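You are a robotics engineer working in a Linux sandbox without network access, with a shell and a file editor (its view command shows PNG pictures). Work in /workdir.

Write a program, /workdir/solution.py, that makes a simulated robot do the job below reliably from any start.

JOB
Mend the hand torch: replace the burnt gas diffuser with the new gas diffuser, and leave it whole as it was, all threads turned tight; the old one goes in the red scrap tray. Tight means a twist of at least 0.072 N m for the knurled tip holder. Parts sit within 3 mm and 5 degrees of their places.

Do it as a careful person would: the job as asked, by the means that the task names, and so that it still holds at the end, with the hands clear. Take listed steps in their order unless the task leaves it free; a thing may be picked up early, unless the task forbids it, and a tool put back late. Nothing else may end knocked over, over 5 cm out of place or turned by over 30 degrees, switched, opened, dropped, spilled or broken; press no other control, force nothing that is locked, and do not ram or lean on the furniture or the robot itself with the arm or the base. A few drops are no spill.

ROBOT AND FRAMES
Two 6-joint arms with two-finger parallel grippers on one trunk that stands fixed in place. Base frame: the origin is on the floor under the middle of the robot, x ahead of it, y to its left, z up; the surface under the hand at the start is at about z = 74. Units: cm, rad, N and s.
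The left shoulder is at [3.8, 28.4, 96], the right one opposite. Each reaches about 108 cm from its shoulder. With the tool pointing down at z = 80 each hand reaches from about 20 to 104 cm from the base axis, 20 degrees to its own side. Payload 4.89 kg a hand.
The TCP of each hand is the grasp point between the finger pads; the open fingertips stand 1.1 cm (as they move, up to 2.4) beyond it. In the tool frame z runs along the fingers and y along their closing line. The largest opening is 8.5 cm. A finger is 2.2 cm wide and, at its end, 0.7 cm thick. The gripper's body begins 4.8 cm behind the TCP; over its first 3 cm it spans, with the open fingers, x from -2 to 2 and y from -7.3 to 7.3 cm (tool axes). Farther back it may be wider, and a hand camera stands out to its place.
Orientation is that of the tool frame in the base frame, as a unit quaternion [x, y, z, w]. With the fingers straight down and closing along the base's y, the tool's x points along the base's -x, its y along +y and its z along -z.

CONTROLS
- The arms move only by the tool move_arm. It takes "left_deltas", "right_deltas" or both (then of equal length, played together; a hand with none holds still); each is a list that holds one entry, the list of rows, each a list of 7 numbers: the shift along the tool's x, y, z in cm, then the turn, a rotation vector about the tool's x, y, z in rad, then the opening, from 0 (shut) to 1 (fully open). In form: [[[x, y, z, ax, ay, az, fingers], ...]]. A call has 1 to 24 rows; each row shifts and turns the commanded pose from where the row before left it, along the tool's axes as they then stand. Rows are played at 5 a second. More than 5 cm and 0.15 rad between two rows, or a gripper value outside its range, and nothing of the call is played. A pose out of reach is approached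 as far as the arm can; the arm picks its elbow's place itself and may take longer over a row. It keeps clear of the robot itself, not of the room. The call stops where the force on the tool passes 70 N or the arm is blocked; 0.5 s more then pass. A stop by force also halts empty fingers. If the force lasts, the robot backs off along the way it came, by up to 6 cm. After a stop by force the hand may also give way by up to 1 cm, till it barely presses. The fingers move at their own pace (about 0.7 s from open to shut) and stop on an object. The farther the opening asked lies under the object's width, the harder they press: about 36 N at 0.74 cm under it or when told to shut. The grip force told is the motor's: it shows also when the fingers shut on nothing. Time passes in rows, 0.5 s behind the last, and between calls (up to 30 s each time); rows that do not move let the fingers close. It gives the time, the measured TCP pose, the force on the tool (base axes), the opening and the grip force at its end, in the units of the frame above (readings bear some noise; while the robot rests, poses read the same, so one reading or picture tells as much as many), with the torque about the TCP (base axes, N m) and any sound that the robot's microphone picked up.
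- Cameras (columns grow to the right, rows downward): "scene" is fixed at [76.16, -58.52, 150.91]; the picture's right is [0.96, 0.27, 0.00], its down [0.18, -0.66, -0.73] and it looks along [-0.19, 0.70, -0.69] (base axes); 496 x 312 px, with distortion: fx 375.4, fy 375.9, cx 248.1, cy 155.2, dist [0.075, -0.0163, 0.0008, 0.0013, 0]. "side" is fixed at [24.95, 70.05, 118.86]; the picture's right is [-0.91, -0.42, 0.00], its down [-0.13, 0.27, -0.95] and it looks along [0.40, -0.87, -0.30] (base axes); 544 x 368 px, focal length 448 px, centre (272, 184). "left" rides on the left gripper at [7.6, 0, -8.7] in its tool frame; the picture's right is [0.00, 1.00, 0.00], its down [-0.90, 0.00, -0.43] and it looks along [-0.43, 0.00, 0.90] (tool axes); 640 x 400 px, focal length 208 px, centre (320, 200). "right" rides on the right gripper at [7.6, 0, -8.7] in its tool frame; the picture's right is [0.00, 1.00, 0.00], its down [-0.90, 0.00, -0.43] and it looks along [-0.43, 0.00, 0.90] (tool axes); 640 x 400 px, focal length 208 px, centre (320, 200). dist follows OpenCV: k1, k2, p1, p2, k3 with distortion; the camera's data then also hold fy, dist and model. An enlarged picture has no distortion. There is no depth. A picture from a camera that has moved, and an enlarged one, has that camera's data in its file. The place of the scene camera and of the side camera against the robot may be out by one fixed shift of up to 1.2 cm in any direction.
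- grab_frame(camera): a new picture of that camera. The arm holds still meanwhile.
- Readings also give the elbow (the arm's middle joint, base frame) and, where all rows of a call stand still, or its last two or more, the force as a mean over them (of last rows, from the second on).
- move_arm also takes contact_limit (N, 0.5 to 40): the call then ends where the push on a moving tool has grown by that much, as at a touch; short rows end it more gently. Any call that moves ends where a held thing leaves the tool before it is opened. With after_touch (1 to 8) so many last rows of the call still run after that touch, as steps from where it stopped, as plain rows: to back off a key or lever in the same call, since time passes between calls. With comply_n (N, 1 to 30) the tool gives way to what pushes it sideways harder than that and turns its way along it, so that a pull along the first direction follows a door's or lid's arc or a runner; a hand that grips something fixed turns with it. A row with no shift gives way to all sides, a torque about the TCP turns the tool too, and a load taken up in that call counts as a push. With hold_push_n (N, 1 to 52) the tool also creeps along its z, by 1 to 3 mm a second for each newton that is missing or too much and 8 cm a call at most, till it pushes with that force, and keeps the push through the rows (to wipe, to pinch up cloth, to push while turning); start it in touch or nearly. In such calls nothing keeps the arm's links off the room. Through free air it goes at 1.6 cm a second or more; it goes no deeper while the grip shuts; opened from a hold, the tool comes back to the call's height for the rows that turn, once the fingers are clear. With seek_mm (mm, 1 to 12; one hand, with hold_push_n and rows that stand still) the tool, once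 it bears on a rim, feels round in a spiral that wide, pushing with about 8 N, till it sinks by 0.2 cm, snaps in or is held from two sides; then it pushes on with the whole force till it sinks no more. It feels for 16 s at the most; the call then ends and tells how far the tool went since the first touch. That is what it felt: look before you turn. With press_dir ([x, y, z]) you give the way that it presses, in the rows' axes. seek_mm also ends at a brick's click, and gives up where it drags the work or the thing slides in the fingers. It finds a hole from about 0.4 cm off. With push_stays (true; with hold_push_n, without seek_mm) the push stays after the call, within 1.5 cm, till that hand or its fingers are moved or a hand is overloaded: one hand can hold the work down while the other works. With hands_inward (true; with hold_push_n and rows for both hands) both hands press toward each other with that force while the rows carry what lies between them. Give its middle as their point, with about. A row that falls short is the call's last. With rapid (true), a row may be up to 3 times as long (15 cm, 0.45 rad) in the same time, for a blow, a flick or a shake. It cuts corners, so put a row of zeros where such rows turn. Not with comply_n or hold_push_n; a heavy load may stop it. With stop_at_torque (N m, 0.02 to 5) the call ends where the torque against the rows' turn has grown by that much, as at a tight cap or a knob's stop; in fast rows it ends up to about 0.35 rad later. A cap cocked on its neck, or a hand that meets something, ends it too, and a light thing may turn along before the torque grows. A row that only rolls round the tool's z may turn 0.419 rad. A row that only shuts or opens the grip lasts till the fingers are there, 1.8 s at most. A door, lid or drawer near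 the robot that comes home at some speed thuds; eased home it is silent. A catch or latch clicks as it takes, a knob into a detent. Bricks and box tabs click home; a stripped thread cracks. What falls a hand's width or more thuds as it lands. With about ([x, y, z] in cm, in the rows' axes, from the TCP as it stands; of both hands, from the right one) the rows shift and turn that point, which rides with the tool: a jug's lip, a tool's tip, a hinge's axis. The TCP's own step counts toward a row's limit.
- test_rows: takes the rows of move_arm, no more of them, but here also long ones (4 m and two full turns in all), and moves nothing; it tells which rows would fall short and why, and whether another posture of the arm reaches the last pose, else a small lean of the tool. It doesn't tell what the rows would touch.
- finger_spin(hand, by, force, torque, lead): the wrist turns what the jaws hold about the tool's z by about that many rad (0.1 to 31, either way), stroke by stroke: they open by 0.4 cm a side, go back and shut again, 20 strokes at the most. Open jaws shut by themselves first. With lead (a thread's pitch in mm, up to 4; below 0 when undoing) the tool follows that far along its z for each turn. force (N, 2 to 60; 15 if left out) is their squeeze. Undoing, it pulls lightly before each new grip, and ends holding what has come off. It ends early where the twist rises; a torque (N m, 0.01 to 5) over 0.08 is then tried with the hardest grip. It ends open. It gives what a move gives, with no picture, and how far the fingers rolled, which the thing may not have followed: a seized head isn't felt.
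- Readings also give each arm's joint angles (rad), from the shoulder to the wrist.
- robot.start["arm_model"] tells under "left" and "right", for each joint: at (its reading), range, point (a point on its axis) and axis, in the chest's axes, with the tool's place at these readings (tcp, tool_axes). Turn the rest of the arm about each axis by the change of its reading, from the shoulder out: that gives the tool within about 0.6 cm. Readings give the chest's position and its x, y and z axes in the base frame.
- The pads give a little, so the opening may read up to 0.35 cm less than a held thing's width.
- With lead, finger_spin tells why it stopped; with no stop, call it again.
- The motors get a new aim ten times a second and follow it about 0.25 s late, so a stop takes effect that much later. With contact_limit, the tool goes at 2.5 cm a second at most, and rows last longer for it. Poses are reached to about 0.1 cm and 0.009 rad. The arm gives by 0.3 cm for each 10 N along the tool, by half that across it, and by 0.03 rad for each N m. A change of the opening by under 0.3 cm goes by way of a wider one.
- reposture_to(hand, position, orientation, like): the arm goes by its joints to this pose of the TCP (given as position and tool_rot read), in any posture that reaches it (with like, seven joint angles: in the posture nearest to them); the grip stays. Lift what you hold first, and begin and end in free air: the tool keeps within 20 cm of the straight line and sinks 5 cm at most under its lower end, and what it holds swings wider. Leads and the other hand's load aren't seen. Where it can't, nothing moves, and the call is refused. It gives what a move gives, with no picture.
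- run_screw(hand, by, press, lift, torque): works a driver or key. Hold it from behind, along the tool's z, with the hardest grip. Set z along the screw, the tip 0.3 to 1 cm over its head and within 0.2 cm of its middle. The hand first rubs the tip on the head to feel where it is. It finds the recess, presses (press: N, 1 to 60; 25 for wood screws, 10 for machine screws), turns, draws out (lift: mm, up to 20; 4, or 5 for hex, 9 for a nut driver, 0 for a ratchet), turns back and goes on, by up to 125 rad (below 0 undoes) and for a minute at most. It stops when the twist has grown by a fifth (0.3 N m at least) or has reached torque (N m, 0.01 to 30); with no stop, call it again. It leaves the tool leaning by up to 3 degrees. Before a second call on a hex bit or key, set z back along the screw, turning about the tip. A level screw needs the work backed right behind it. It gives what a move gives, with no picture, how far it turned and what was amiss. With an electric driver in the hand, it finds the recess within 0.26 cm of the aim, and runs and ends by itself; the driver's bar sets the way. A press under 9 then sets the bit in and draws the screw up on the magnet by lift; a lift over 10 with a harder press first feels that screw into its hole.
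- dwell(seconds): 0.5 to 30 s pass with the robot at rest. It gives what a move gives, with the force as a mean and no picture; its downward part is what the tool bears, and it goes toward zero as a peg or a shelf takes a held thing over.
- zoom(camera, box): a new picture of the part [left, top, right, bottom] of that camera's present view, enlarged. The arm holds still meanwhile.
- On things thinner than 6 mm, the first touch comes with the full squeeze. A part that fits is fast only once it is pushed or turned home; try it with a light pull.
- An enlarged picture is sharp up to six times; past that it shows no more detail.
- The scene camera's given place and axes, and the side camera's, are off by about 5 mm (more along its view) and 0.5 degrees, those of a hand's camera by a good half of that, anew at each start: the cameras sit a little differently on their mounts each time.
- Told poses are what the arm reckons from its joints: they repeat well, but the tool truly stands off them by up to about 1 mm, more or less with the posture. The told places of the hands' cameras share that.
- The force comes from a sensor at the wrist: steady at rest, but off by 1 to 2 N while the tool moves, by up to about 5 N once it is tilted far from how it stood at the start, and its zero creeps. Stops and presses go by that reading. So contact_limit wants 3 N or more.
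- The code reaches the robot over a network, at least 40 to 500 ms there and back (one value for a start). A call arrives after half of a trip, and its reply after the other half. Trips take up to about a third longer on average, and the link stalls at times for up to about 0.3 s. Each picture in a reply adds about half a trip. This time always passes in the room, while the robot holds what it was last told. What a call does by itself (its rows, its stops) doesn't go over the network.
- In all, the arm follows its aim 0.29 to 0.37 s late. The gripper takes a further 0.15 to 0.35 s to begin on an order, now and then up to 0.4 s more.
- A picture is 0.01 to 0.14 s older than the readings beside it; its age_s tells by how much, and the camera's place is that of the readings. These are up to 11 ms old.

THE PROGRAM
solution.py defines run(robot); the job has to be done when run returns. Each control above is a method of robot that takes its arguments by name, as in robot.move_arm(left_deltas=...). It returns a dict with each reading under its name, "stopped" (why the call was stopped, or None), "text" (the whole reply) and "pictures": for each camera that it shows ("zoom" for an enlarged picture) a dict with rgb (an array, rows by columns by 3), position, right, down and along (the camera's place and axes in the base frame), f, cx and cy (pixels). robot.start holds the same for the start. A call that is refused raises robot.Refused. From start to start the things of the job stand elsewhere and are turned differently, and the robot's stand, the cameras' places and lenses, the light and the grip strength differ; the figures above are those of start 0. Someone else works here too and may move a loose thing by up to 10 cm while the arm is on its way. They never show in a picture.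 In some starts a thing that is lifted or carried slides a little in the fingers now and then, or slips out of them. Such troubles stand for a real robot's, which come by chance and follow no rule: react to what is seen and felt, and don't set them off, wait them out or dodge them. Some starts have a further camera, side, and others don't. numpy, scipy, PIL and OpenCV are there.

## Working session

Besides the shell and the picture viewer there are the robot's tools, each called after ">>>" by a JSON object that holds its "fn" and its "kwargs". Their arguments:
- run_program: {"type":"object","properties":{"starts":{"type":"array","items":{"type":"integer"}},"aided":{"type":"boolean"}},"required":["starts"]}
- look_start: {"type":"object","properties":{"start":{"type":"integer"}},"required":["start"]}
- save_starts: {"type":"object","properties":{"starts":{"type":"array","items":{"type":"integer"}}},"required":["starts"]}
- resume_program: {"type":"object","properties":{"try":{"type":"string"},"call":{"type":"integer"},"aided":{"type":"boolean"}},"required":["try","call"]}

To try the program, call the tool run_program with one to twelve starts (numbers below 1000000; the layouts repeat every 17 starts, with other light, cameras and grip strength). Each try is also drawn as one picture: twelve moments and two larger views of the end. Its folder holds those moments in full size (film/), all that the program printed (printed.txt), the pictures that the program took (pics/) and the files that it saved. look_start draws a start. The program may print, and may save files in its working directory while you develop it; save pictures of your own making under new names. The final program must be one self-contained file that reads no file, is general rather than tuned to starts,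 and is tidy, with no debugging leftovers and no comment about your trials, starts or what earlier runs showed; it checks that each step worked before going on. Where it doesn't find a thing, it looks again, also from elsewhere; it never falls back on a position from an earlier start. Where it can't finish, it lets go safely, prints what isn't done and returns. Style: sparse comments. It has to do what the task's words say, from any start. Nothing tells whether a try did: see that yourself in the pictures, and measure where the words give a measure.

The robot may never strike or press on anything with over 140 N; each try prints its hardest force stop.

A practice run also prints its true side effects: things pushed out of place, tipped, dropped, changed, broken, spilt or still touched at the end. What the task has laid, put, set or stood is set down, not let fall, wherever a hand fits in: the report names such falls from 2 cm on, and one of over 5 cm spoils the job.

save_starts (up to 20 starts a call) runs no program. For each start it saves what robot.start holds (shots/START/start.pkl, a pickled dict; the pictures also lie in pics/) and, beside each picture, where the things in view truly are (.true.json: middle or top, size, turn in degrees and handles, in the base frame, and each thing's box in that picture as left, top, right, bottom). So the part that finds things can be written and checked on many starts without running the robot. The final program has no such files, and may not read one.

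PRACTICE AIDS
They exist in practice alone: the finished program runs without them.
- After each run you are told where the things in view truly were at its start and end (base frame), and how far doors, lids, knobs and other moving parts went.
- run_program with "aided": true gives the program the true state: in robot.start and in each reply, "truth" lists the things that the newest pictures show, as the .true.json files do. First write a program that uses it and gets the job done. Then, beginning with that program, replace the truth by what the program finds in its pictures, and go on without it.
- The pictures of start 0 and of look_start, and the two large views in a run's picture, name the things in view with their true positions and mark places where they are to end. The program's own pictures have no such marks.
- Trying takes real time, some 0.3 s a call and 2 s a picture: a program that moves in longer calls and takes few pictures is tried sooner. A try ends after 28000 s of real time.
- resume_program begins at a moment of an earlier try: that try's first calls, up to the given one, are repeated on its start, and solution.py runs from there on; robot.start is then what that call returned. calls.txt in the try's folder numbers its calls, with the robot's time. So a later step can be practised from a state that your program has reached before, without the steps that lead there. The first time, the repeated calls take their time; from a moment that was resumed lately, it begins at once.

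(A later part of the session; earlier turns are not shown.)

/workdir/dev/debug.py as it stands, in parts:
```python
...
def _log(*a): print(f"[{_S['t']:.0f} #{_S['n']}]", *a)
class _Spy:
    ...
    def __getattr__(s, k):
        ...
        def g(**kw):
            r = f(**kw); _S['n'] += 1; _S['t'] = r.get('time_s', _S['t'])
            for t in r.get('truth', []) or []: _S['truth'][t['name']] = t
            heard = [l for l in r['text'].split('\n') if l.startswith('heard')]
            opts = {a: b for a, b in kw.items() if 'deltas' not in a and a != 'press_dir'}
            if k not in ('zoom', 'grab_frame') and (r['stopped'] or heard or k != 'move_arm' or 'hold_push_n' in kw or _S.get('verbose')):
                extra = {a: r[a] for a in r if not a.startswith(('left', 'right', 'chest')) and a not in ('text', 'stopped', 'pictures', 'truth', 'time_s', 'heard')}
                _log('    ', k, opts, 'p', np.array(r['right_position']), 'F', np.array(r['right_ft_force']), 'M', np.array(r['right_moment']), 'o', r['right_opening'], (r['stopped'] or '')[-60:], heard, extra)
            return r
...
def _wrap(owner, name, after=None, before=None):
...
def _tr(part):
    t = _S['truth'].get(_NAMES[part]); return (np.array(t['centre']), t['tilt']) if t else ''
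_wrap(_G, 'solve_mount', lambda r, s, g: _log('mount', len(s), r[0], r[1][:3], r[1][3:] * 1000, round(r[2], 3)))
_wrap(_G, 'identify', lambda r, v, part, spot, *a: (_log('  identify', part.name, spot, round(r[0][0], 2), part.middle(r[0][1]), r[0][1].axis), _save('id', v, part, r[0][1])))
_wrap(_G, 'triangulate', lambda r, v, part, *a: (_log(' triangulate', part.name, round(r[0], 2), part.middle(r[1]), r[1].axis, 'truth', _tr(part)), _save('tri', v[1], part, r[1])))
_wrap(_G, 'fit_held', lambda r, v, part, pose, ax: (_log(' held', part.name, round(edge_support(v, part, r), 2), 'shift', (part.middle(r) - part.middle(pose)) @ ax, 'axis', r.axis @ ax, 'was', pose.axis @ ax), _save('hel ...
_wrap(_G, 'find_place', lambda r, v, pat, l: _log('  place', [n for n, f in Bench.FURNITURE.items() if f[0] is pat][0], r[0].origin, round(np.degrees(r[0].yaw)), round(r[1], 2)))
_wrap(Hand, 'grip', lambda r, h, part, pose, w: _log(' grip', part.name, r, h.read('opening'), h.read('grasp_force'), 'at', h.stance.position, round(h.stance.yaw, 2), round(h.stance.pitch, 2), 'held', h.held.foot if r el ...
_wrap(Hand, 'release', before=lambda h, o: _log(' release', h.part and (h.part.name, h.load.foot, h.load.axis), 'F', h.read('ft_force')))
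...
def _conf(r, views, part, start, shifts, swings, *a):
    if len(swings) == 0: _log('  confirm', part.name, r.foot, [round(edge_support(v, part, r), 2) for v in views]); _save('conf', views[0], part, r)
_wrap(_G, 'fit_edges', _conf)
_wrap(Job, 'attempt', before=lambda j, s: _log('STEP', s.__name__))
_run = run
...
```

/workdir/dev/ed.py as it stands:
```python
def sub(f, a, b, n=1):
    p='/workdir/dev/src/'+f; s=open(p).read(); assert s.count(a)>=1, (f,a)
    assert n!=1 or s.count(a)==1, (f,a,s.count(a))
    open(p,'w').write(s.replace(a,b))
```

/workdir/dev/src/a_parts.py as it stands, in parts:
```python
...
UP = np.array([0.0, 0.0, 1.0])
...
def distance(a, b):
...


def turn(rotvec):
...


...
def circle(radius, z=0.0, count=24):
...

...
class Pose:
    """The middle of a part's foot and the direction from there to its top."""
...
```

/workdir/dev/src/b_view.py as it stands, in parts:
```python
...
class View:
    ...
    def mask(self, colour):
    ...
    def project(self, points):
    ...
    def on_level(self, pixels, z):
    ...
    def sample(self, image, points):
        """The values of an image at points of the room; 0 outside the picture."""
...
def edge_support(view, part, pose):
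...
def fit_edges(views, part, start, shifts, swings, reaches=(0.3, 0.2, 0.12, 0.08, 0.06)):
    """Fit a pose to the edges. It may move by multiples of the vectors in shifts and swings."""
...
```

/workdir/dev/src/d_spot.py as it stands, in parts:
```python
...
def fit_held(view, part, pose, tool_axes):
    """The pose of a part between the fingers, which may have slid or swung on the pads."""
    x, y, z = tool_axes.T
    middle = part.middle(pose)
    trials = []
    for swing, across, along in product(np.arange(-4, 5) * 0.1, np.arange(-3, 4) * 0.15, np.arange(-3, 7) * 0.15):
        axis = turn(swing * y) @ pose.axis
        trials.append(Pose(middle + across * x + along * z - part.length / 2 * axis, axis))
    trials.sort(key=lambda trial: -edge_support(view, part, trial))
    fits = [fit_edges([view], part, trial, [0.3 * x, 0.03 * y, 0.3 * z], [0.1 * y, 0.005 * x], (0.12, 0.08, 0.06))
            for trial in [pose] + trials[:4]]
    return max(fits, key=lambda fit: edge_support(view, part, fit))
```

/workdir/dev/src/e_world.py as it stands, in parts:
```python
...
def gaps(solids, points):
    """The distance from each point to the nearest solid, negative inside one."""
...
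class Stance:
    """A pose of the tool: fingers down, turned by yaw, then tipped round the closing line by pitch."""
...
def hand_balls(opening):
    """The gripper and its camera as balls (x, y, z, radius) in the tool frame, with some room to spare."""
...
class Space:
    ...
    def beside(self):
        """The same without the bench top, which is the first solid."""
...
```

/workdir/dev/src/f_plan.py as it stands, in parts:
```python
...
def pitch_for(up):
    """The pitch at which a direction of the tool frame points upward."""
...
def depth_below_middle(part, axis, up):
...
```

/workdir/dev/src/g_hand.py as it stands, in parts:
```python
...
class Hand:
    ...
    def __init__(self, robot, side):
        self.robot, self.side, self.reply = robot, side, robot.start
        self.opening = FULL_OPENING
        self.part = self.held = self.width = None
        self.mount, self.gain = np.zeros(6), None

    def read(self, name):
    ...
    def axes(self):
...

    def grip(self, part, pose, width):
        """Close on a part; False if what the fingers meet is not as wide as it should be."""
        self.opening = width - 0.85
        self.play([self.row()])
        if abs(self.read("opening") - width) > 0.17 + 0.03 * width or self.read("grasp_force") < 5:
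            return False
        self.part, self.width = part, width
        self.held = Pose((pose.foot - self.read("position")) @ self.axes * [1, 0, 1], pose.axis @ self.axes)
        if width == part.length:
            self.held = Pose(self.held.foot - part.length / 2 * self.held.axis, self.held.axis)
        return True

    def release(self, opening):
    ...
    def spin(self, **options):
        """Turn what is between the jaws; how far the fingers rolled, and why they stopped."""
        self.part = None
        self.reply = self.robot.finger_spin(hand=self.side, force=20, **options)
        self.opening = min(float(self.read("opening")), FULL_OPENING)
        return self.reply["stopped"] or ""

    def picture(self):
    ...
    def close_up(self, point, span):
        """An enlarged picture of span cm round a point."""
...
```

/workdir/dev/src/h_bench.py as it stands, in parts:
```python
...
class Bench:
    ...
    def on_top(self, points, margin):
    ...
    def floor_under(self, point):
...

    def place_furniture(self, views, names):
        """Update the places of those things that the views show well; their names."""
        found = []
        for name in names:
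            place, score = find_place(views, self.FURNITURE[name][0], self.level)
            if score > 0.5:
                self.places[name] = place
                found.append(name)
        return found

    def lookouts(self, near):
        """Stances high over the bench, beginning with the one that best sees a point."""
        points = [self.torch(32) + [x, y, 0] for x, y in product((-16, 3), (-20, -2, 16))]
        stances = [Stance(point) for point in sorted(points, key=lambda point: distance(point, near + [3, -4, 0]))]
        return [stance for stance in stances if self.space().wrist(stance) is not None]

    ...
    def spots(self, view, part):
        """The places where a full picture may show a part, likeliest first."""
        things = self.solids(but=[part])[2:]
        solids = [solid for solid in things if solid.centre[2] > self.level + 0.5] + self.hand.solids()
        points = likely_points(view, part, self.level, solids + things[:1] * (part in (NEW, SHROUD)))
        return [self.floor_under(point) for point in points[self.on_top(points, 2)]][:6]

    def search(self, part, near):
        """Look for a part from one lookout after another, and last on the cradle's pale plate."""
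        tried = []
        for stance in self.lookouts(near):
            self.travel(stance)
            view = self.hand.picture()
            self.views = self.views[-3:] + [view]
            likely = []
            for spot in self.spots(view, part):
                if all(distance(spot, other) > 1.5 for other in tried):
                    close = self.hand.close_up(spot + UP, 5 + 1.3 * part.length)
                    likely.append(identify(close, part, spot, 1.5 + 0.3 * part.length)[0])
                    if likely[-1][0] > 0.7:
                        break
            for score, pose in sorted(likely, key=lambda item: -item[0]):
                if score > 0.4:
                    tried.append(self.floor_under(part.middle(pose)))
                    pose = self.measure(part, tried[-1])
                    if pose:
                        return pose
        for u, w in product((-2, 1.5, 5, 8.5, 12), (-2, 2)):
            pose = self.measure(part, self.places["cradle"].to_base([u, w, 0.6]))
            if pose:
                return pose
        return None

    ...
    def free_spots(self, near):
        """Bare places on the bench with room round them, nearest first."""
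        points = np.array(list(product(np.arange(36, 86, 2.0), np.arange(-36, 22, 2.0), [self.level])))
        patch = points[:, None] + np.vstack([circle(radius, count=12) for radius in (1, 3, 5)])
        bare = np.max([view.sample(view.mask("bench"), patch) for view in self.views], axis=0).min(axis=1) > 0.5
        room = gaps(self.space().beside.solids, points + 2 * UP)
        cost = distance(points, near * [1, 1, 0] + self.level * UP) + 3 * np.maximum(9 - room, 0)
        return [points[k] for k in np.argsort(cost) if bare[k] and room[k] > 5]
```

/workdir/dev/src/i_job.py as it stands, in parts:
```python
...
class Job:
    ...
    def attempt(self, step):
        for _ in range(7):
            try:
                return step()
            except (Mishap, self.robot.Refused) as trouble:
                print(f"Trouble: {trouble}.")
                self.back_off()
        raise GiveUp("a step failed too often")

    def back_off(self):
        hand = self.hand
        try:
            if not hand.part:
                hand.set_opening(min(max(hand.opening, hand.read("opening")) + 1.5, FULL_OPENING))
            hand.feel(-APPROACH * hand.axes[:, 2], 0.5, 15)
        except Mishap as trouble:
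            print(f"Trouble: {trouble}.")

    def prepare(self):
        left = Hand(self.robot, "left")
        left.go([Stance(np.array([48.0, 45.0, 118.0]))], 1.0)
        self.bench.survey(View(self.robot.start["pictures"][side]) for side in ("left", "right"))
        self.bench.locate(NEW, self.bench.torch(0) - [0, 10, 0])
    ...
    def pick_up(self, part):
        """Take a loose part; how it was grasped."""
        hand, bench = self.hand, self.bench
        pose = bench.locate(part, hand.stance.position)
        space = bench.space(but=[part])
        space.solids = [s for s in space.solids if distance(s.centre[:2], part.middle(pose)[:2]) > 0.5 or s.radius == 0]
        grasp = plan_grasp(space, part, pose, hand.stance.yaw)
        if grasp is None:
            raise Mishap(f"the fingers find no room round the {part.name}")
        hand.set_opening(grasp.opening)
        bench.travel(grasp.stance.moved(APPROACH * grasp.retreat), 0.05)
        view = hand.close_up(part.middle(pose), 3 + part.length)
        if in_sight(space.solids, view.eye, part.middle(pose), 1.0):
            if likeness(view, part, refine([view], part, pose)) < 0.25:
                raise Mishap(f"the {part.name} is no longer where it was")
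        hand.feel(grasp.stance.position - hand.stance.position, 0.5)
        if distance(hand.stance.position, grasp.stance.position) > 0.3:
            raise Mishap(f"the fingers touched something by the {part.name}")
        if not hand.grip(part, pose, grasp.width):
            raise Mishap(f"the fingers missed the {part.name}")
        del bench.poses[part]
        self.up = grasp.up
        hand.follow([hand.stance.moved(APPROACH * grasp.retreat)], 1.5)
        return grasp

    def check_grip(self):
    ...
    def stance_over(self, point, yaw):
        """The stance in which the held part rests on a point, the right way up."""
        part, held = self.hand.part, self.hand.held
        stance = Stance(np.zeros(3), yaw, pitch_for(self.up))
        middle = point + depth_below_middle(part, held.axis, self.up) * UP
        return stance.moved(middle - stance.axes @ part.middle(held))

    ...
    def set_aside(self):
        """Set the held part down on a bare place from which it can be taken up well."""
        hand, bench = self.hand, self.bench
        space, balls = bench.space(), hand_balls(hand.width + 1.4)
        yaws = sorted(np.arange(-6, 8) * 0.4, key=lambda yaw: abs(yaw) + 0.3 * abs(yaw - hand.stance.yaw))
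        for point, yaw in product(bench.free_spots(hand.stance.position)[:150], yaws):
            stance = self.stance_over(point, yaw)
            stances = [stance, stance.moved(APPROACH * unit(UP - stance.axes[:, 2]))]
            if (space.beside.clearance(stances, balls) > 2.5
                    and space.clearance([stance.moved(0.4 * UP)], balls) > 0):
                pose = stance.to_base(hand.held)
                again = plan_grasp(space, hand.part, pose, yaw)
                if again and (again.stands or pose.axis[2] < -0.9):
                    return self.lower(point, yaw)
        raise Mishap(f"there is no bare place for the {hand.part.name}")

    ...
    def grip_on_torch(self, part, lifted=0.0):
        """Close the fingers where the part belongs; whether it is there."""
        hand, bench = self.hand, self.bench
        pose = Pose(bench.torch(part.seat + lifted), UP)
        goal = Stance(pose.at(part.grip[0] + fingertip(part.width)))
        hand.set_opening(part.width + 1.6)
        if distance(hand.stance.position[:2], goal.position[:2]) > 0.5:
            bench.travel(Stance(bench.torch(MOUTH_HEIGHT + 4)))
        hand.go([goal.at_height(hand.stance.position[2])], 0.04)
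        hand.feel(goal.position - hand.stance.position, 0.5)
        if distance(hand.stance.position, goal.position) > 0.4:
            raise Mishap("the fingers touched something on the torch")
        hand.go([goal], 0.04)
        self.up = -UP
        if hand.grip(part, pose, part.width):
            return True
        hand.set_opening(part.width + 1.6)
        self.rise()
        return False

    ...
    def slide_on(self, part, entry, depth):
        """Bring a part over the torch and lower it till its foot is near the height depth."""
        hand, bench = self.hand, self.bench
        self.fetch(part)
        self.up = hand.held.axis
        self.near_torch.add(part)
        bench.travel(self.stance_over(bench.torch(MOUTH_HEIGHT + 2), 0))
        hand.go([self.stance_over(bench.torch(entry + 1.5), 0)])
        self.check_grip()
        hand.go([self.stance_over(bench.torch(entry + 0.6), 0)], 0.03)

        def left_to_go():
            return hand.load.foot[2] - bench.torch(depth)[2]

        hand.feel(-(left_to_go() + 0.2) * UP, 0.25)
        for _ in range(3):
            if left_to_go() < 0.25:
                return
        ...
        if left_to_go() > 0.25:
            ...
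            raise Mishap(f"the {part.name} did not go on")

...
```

```bash
cd /workdir/dev; python3 - <<'E'
from ed import sub
sub('h_bench.py','''        return [self.floor_under(point) for point in points[self.on_top(points, 2)]][:6]
''','''        behind = view.on_level(view.project(points), self.level)
        return [self.floor_under(point) for point in points[self.on_top(behind, 2)]][:6]
''')
sub('g_hand.py','''        self.part = self.held = self.width = None
''','''        self.part = self.width = None
        self.held = self.up = None  # in the tool frame: the part's pose, and what is up when it is set down
''')
sub('g_hand.py','''    def grip(self, part, pose, width):''','''    def grip(self, part, pose, width, up=-UP):''')
sub('g_hand.py','''        self.part, self.width = part, width
        self.held = Pose((pose.foot - self.read("position")) @ self.axes * [1, 0, 1], pose.axis @ self.axes)
        if width == part.length:
            self.held = Pose(self.held.foot - part.length / 2 * self.held.axis, self.held.axis)
        return True
''','''        middle, axis = (part.middle(pose) - self.read("position")) @ self.axes * [1, 0, 1], pose.axis @ self.axes
        self.part, self.width, self.up = part, width, up
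        self.held = Pose(middle - part.length / 2 * axis, axis)
        return True
''')
sub('g_hand.py','''how far the fingers rolled, and why they stopped.''','''why the fingers stopped, if they did.''')
sub('i_job.py','''        if not hand.grip(part, pose, grasp.width):''','''        if not hand.grip(part, pose, grasp.width, grasp.up):''')
sub('i_job.py','''        self.up = grasp.up
''','')
sub('i_job.py','''        self.up = -UP
''','')
sub('i_job.py','''        return grasp
''','')
sub('i_job.py','''        """Take a loose part; how it was grasped."""
''','')
sub('i_job.py','''        hand = self.hand
        view = hand.close_up(hand.part.middle(hand.load), 2.5 + 0.8 * hand.part.length)
        seen = fit_held(view, hand.part, hand.load, hand.axes)
        sunk = (hand.part.middle(seen) - hand.part.middle(hand.load)) @ hand.axes[:, 2]
        if abs(sunk) < 0.35:
            ray = hand.part.middle(seen) - view.eye
            seen = Pose(seen.foot - ray * sunk / (ray @ hand.axes[:, 2]), seen.axis)
        if edge_support(view, hand.part, seen) > 0.4:
            before = hand.held.axis
            hand.held = Pose((seen.foot - hand.read("position")) @ hand.axes, seen.axis @ hand.axes)
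            self.up = turn(np.cross(before, hand.held.axis)) @ self.up
''','''        hand, part = self.hand, self.hand.part
        view = hand.close_up(part.middle(hand.load), 2.5 + 0.8 * part.length)
        seen = fit_held(view, part, hand.load, hand.axes)
        if edge_support(view, part, seen) > 0.4:
            before = hand.held.axis
            hand.held = Pose((seen.foot - hand.read("position")) @ hand.axes, seen.axis @ hand.axes)
            hand.up = turn(np.cross(before, hand.held.axis)) @ hand.up
''')
sub('i_job.py','''        part, held = self.hand.part, self.hand.held
        stance = Stance(np.zeros(3), yaw, pitch_for(self.up))
        middle = point + depth_below_middle(part, held.axis, self.up) * UP
''','''        part, held, up = self.hand.part, self.hand.held, self.hand.up
        stance = Stance(np.zeros(3), yaw, pitch_for(up))
        middle = point + depth_below_middle(part, held.axis, up) * UP
''')
sub('i_job.py','''        self.up = hand.held.axis
''','''        hand.up = hand.held.axis
''')
sub('d_spot.py','''    """The pose of a part between the fingers, which may have slid or swung on the pads."""
    x, y, z = tool_axes.T
    middle = part.middle(pose)
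''','''    """The pose of a part between the fingers; it counts as slid or swung only if that fits clearly better."""
    x, y, z = tool_axes.T
    middle = part.middle(pose)
    unmoved = fit_edges([view], part, pose, [0.1 * x, 0.05 * y], [], (0.12, 0.08, 0.06))
''')
sub('d_spot.py','''    return max(fits, key=lambda fit: edge_support(view, part, fit))''','''    return max([unmoved] + fits, key=lambda fit: edge_support(view, part, fit) + 0.1 * (fit is unmoved))''')
sub('i_job.py','''            except (Mishap, self.robot.Refused) as trouble:
                print(f"Trouble: {trouble}.")
                self.back_off()''','''            except (Mishap, self.robot.Refused, ValueError, IndexError, cv2.error) as trouble:
                print(f"Trouble: {trouble}.")
                self.back_off()''')
sub('h_bench.py','''    def place_furniture(self, views, names):''','''    def place_furniture(self, views, names, least=0.5):''')
sub('h_bench.py','''            if score > 0.5:
                self.places''','''            if score > least:
                self.places''')
sub('h_bench.py','''    def lookouts(self, near):''','''    def look(self):
        """A full picture, with which the places of the loose furniture are brought up to date."""
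        view = self.hand.picture()
        self.views = self.views[-2:] + [view]
        self.place_furniture([view], ("tray", "peg plate", "leaflet"), 0.75)
        return view

    def lookouts(self, near):''')
sub('h_bench.py','''            view = self.hand.picture()
            self.views = self.views[-3:] + [view]
            likely = []
''','''            view, likely = self.look(), []
''')
sub('h_bench.py','''        """Bare places on the bench with room round them, nearest first."""
        points = np.array(list(product(np.arange(36, 86, 2.0), np.arange(-36, 22, 2.0), [self.level])))
        patch = points[:, None] + np.vstack([circle(radius, count=12) for radius in (1, 3, 5)])
        bare = np.max([view.sample(view.mask("bench"), patch) for view in self.views], axis=0).min(axis=1) > 0.5
        room = gaps(self.space().beside.solids, points + 2 * UP)
        cost = distance(points, near * [1, 1, 0] + self.level * UP) + 3 * np.maximum(9 - room, 0)
        return [points[k] for k in np.argsort(cost) if bare[k] and room[k] > 5]
''','''        """Bare places on the bench with room round them; near ones that are in view now come first."""
        self.look()
        points = np.array(list(product(np.arange(36, 86, 2.0), np.arange(-36, 22, 2.0), [self.level])))
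        patch = points[:, None] + np.vstack([circle(radius, count=12) for radius in (1, 2, 3.5, 5)])
        bare = np.array([view.sample(view.mask("bench"), patch) > 0.5 for view in self.views])
        room = gaps(self.space().beside.solids, points + 2 * UP)
        cost = distance(points[:, :2], near[:2]) + 3 * np.maximum(11 - room, 0) + 20 * ~bare[-1].all(axis=1)
        usable = bare.any(axis=0).all(axis=1) & (room > 5) & self.on_top(points, 12)
        return [points[k] for k in np.argsort(cost) if usable[k]]
''')
sub('i_job.py','''        space, balls = bench.space(), hand_balls(hand.width + 1.4)
        yaws = sorted''','''        points = bench.free_spots(hand.stance.position)
        space, balls = bench.space(), hand_balls(hand.width + 1.4)
        yaws = sorted''')
sub('i_job.py','''product(bench.free_spots(hand.stance.position)[:150], yaws)''','''product(points[:150], yaws)''')
E
python3 - <<'E'
s=open('/workdir/dev/debug.py').read()
s=s.replace("round(edge_support(v, part, r), 2), 'shift'","round(edge_support(v, part, r), 2), 'prior', round(edge_support(v, part, pose), 2), 'truth', _tr(part), 'seen', part.middle(r), 'shift'")
s=s.replace("lambda r, h, part, pose, w:","lambda r, h, part, pose, w, *a:")
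s=s.replace("if len(swings) == 0:","if len(swings) == 0 and len(views) == 2:")
s=s.replace("_wrap(_G, 'find_place', lambda r, v, pat, l: _log(","_wrap(_G, 'find_place', lambda r, v, pat, l: len(v) > 1 and _log(")
s=s.replace("_wrap(Job, 'attempt'","_wrap(Job, 'lower', before=lambda j, p, y: _log(' lower at', p, round(y, 2)))\n_wrap(Job, 'attempt'")
s=s.replace("if a not in ('text',","if a not in ('text',")
s=s.replace("extra = {a: r[a] for a in r if not a.startswith(('left', 'right', 'chest'))","extra = {a: r[a] for a in r if not a.startswith(('left', 'right', 'chest', 'stopped in'))")
s=s.replace("(r['stopped'] or '')[-60:]","(r['stopped'] or '').replace('the force on the tool changed by as much as was asked', 'touch').split('; the commanded')[0][-90:]")
s=s.replace("_wrap(_G, 'solve_mount'","_wrap(Bench, 'look', lambda r, b: _log('  look', {n: (*p.origin[:2].round(1).tolist(), round(np.degrees(p.yaw))) for n, p in b.places.items()}))\n_wrap(_G, 'solve_mount'")
open('/workdir/dev/debug.py','w').write(s)
E
./build.sh debug.py
```

```text
1539 ../solution.py
```

>>> {"fn": "run_program", "kwargs": {"starts": [0,3,1,7], "aided": true}}

```text
start 0: the program ran to its end; ended at 291 s after 96 calls; force stops 0; side effects: wt tip is still touched; picture: runs/014_start0/film.png
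truly, at the start (base frame, cm): new gas diffuser middle [63.3, -9.5, 75.0], turned -172.0 degrees; gas shroud middle [65.5, 0.0, 89.2], turned -90.0 degrees; red scrap tray top [53.7, 12.0, 74.4], turned -90.0 degrees; scrap tray middle [53.7, 12.0, 75.2], turned -90.0 degrees
truly, at the end (base frame, cm): new gas diffuser middle [63.3, -9.5, 75.0], turned -172.0 degrees; knurled tip holder middle [64.5, -1.0, 128.4], turned 89.0 degrees; gas shroud middle [70.1, -20.0, 78.0], turned -90.0 degrees; burnt gas diffuser middle [65.5, 0.0, 87.8], turned -90.0 degrees; red scrap tray top [53.7, 12.0, 74.4], turned -90.0 degrees
1.8, 270), 'peg plate': (55.0, -9.0, 90), 'leaflet': (82.0, -1.5, 356)}
[260 #77]  lower at [ 74.   -10.    74.07] 0.0
Trouble: there is no free way for the hand.
[265 #79]   look {'cradle': (65.4, -0.1, 90), 'tray': (53.8, 11.9, 270), 'peg plate': (55.0, -9.0, 90), 'leaflet': (82.0, -1.4, 356)}
[265 #79]  lower at [ 74.   -10.    74.07] 0.0
Trouble: there is no free way for the hand.
[268 #81]   look {'cradle': (65.4, -0.1, 90), 'tray': (53.8, 11.8, 90), 'peg plate': (55.0, -9.0, 90), 'leaflet': (82.0, -1.6, -4)}
[268 #81]  lower at [ 74.   -10.    74.07] 0.0
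Trouble: there is no free way for the hand.
Stopped, as a step failed too often. Not done: unscrew the tip holder; put the burnt gas diffuser in the scrap tray; fit the new gas diffuser; screw the tip holder on tight; press the gas shroud on; check the scrap tray.
[270 #82] STEP <lambda>
[270 #83]   look {'cradle': (65.4, -0.1, 90), 'tray': (53.8, 11.8, 90), 'peg plate': (55.0, -9.0, 90), 'leaflet': (82.2, -2.2, -3)}
[270 #83]  lower at [ 74.   -10.    74.07] 0.0
Trouble: there is no free way for the hand.
[273 #85]   look {'cradle': (65.4, -0.1, 90), 'tray': (53.9, 11.9, 269), 'peg plate': (55.0, -9.0, 90), 'leaflet': (82.0, -1.6, 356)}
[273 #85]  lower at [ 74.   -10.    74.07] 0.0
Trouble: there is no free way for the hand.
[276 #87]   look {'cradle': (65.4, -0.1, 90), 'tray': (53.8, 12.0, 271), 'peg plate': (55.0, -9.0, 90), 'leaflet': (82.0, -1.4, -4)}
[276 #87]  lower at [ 74.   -10.    74.07] 0.0
Trouble: there is no free way for the hand.
[279 #89]   look {'cradle': (65.4, -0.1, 90), 'tray': (54.0, 12.0, 90), 'peg plate': (55.0, -9.0, 90), 'leaflet': (82.0, -1.4, 356)}
[279 #89]  lower at [ 74.   -10.    74.07] 0.0
Trouble: there is no free way for the hand.
[282 #91]   look {'cradle': (65.4, -0.1, 90), 'tray': (53.8, 11.8, 90), 'peg plate': (55.0, -9.0, 90), 'leaflet': (82.2, -1.4, -5)}
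[282 #91]  lower at [ 74.   -10.    74.07] 0.0
Trouble: there is no free way for the hand.
[285 #93]   look {'cradle': (65.4, -0.1, 90), 'tray': (53.8, 11.8, 91), 'peg plate': (55.0, -9.0, 90), 'leaflet': (82.2, -1.4, -5)}
[285 #93]  lower at [ 74.   -10.    74.07] 0.0
Trouble: there is no free way for the hand.
[288 #95]   look {'cradle': (65.4, -0.1, 90), 'tray': (53.8, 11.8, 270), 'peg plate': (55.0, -9.0, 90), 'leaflet': (82.0, -1.4, 356)}
[288 #95]  lower at [ 74.   -10.    74.07] 0.0
Trouble: there is no free way for the hand.
The hand could not be drawn clear: a step failed too often.
[291 #96] cpu 36

start 3: the program ran to its end; ended at 294 s after 93 calls; force stops 0; side effects: wt tip is still touched; picture: runs/014_start3/film.png
truly, at the start (base frame, cm): new gas diffuser middle [71.7, -10.8, 74.9], turned -179.0 degrees; gas shroud middle [70.5, -5.0, 89.2], turned -90.0 degrees; red scrap tray top [58.7, 7.0, 74.4], turned -90.0 degrees; scrap tray middle [58.7, 7.0, 75.2], turned -90.0 degrees
truly, at the end (base frame, cm): new gas diffuser middle [71.7, -10.8, 74.9], turned -179.0 degrees; knurled tip holder middle [69.3, -5.7, 126.2], turned 81.0 degrees; gas shroud middle [72.0, -21.9, 78.0], turned -90.0 degrees; burnt gas diffuser middle [70.5, -5.0, 87.8], turned -90.0 degrees; red scrap tray top [58.7, 7.0, 74.4], turned -90.0 degrees
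]   look {'cradle': (70.5, -5.1, 91), 'tray': (58.9, 6.9, 272), 'peg plate': (60.2, -14.0, 90), 'leaflet': (81.6, -18.0, 359)}
[261 #74]  lower at [ 68. -34.  74.] 0.0
Trouble: there is no free way for the hand.
[265 #76]   look {'cradle': (70.5, -5.1, 91), 'tray': (58.8, 6.9, 92), 'peg plate': (60.0, -14.0, 90), 'leaflet': (81.6, -17.7, -1)}
[265 #76]  lower at [ 68. -34.  74.] 0.0
Trouble: there is no free way for the hand.
[269 #78]   look {'cradle': (70.5, -5.1, 91), 'tray': (58.8, 6.9, 271), 'peg plate': (60.0, -14.2, 90), 'leaflet': (81.6, -17.8, -1)}
[269 #78]  lower at [ 68. -34.  74.] 0.0
Trouble: there is no free way for the hand.
Stopped, as a step failed too often. Not done: unscrew the tip holder; put the burnt gas diffuser in the scrap tray; fit the new gas diffuser; screw the tip holder on tight; press the gas shroud on; check the scrap tray.
[272 #79] STEP <lambda>
[272 #80]   look {'cradle': (70.5, -5.1, 91), 'tray': (58.8, 6.8, 269), 'peg plate': (60.2, -14.0, 91), 'leaflet': (81.6, -17.8, -1)}
[272 #80]  lower at [ 68. -34.  74.] 0.0
Trouble: there is no free way for the hand.
[275 #82]   look {'cradle': (70.5, -5.1, 91), 'tray': (58.9, 6.9, 92), 'peg plate': (60.2, -14.0, 91), 'leaflet': (81.8, -18.0, -1)}
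[275 #82]  lower at [ 68. -34.  74.] 0.0
Trouble: there is no free way for the hand.
[278 #84]   look {'cradle': (70.5, -5.1, 91), 'tray': (58.8, 6.8, 90), 'peg plate': (60.2, -14.0, 90), 'leaflet': (81.8, -18.8, 0)}
[278 #84]  lower at [ 68. -34.  74.] 0.0
Trouble: there is no free way for the hand.
[281 #86]   look {'cradle': (70.5, -5.1, 91), 'tray': (58.8, 6.8, 270), 'peg plate': (60.0, -14.2, 90), 'leaflet': (81.6, -17.8, -1)}
[281 #86]  lower at [ 68. -34.  74.] 0.0
Trouble: there is no free way for the hand.
[284 #88]   look {'cradle': (70.5, -5.1, 91), 'tray': (58.8, 6.8, 272), 'peg plate': (60.0, -14.2, 90), 'leaflet': (81.6, -18.0, -1)}
[284 #88]  lower at [ 68. -34.  74.] 0.0
Trouble: there is no free way for the hand.
[287 #90]   look {'cradle': (70.5, -5.1, 91), 'tray': (58.6, 6.8, 271), 'peg plate': (60.0, -14.0, 90), 'leaflet': (81.5, -18.0, 0)}
[287 #90]  lower at [ 68. -34.  74.] 0.0
Trouble: there is no free way for the hand.
[290 #92]   look {'cradle': (70.5, -5.1, 91), 'tray': (58.8, 7.0, 89), 'peg plate': (60.2, -14.2, 91), 'leaflet': (81.6, -18.0, 359)}
[290 #92]  lower at [ 68. -34.  74.] 0.0
Trouble: there is no free way for the hand.
The hand could not be drawn clear: a step failed too often.
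[294 #93] cpu 36

start 1: the program ran to its end; ended at 871 s after 314 calls; force stops 0; side effects: none; picture: runs/014_start1/film.png
truly, at the start (base frame, cm): new gas diffuser middle [65.5, -1.0, 75.0], turned 8.0 degrees; gas shroud middle [60.5, -5.0, 89.2], turned -90.0 degrees; red scrap tray top [48.7, 7.0, 74.4], turned -90.0 degrees; leaflet middle [79.8, 0.4, 87.3], turned -92.0 degrees
truly, at the end (base frame, cm): new gas diffuser middle [60.5, -5.0, 87.8], turned 8.0 degrees; gas shroud middle [60.5, -5.0, 89.2], turned -158.0 degrees; burnt gas diffuser middle [48.4, 6.9, 75.4], turned -90.0 degrees; red scrap tray top [48.7, 7.0, 74.4], turned -90.0 degrees
] o 1.64 stopped in row 5 (right hand): touch [] {}
[662 #261]  release ('tip holder', array([60.44, -4.92, 89.3 ]), array([-0., -0.,  1.])) F [ 0.3 -0.2  0.6]
[674 #269]  grip tip holder True 1.64 25.7 at [60.44 -5.01 91.98] -0.0 0.01 held [-0.06  0.01  2.67]
[740 #270]      finger_spin {'hand': 'right', 'force': 20, 'by': 31, 'lead': 1.25, 'torque': 0.11} p [60.52 -4.98 91.65] F [ 0.6 -0.4 -0.1] M [ 0.06  0.07 -0.01] o 2.48  [] {'fingers rolled': 17.977, 'strokes': 7}
[787 #271]      finger_spin {'hand': 'right', 'force': 20, 'by': 31, 'lead': 1.25, 'torque': 0.11} p [60.48 -5.01 91.52] F [ 0.3 -0.3  0.1] M [ 0.03  0.04 -0.01] o 2.48 the twist at the wrist rose to the torque asked for [] {'fingers rolled': 7.069, 'strokes': 5}
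[787 #271]  release None F [ 0.3 -0.3  0.1]
[797 #278]   confirm tip holder [60.46 -4.97 88.82] [np.float64(0.78), np.float64(0.77)]
[797 #278]   confirm tip holder [60.46 -4.97 88.83] [np.float64(0.79), np.float64(0.77)]
[797 #278]   confirm tip holder [60.47 -4.97 89.28] [np.float64(0.45), np.float64(0.4)]
[797 #278] STEP fit_shroud
[802 #280]   identify gas shroud [ 60.   -16.03  74.01] 0.89 [ 60.05 -16.05  77.98] [-0.  0.  1.]
[805 #282]  triangulate gas shroud 0.87 [ 60.07 -16.05  77.91] [ 0. -0.  1.] truth (array([ 60.1, -16.1,  78. ]), 0)
[805 #282] located gas shroud [ 60.07 -16.05  77.91] [0. 0. 1.]
[821 #290]  grip gas shroud True 2.75 37.6 at [ 60.08 -15.99  79.  ] 0.79 -0.01 held [0.08 0.01 5.09]
[829 #294]  held gas shroud 0.88 prior 0.54 truth (array([60.4, -5. , 98.6]), 0) seen [60.49 -4.89 98.5 ] shift [-0.02  0.05 -0.  ] axis [-0.01 -0.   -1.  ] was [-0.01 -0.   -1.  ]
[846 #300]      move_arm {'hold_push_n': 20} p [60.59 -5.04 90.2 ] F [-2.2 -4.4 19.3] M [-0.1   0.19 -0.04] o 2.75  ['heard: snap'] {}
[846 #300]  release ('gas shroud', array([60.56, -4.97, 85.11]), array([-0., -0.,  1.])) F [-2.2 -4.4 19.3]
[857 #307]   confirm gas shroud [60.48 -4.96 85.21] [np.float64(0.82), np.float64(0.8)]
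[857 #307]   confirm gas shroud [60.48 -4.96 85.51] [np.float64(0.53), np.float64(0.5)]
[857 #307]   confirm gas shroud [60.48 -4.96 85.7 ] [np.float64(0.46), np.float64(0.46)]
[857 #307] STEP scrap
[863 #311]   identify burnt gas diffuser [48.4   7.   74.41] 0.9 [48.38  7.   75.37] [-0.01 -0.    1.  ]
[866 #313]  triangulate burnt gas diffuser 0.89 [48.39  7.   75.35] [-0.  0.  1.] truth (array([48.4,  6.9, 75.4]), 0)
[866 #313] located burnt gas diffuser [48.39  7.   75.35] [0. 0. 1.]
The torch is mended.
[870 #314] cpu 72

start 7: the program ran to its end; ended at 33 s after 18 calls; force stops 0; side effects: none; picture: runs/014_start7/film.png
truly, at the start (base frame, cm): new gas diffuser middle [63.9, -13.6, 75.8], turned 28.0 degrees; gas shroud middle [75.5, 0.0, 89.2], turned -90.0 degrees; red scrap tray top [63.7, 12.0, 74.4], turned -90.0 degrees; scrap tray middle [63.7, 12.0, 75.2], turned -90.0 degrees
truly, at the end (base frame, cm): new gas diffuser middle [63.9, -13.6, 75.8], turned 28.0 degrees; gas shroud middle [75.5, 0.0, 89.2], turned -90.0 degrees; red scrap tray top [63.7, 12.0, 74.4], turned -90.0 degrees; leaflet middle [92.1, -1.7, 87.3], turned -91.0 degrees
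75.4   0.35 74.  ] 91 0.7
[2 #1]   place tray [63.6  12.15 74.  ] 270 0.91
[2 #1]   place peg plate [65.   -8.85 74.  ] 90 0.91
[2 #1]   place leaflet [82.75 -0.75 74.  ] -2 0.8
Trouble: there is no free way for the hand.
[16 #7]      move_arm {} p [ 75.39  -5.62 112.01] F [ 0.1 -0.4  0.1] M [0.06 0.03 0.01] o 8.52 stopped in row 9 (left hand): the arm was blocked (forearm on something outside) [] {'the left forearm leant on something, up to 33 N': '', 'stops so far': 1}
Trouble: the hand met something.
[21 #9]      move_arm {} p [ 75.28  -5.58 117.97] F [0.  0.2 0.6] M [-0.02  0.02  0.  ] o 8.52 stopped in row 2 (left hand): the arm was blocked (forearm on something outside) [] {'the left forearm leant on something, up to 33 N': '', 'hardest press of base, trunk or arm so far': '32 N', 'stops so far': 2}
Trouble: the hand met something.
[24 #11]      move_arm {} p [ 75.09  -5.55 118.8 ] F [0.3 0.1 0.3] M [-0.01  0.05  0.01] o 8.52 stopped in row 3 (left hand): the arm was blocked [] {'the left forearm leant on something, up to 42 N': '', 'hardest press of base, trunk or arm so far': '32 N', 'stops so far': 3}
Trouble: the hand met something.
[27 #13]      move_arm {} p [ 74.88  -5.57 119.22] F [-0.1 -0.1 -0.3] M [ 0.01 -0.01  0.  ] o 8.52 stopped in row 3 (left hand): the arm was blocked (forearm on something outside) [] {'the left forearm leant on something, up to 50 N': '', 'hardest press of base, trunk or arm so far': '32 N', 'stops so far': 4}
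Trouble: the hand met something.
[29 #15]      move_arm {} p [ 74.77  -5.59 119.62] F [ 0.8 -0.4 -0.4] M [0.06 0.12 0.  ] o 8.52 stopped in row 3 (left hand): the arm was blocked [] {'the left forearm leant on something, up to 43 N': '', 'hardest press of base, trunk or arm so far': '32 N', 'stops so far': 5}
Trouble: the hand met something.
[32 #17]      move_arm {} p [ 74.62  -5.58 120.01] F [ 0.4 -0.1 -0.2] M [0.03 0.06 0.01] o 8.52 stopped in row 2 (left hand): the arm was blocked [] {'the left forearm leant on something, up to 51 N': '', 'hardest press of base, trunk or arm so far': '40 N', 'stops so far': 6}
Trouble: the hand met something.
Stopped, as a step failed too often. Not done: find the torch and the new gas diffuser; take off the gas shroud; unscrew the tip holder; put the burnt gas diffuser in the scrap tray; fit the new gas diffuser; screw the tip holder on tight; press the gas shroud on; check the scrap tray.
The hand could not be drawn clear: there is no free way for the hand.
[33 #18] cpu 4
```

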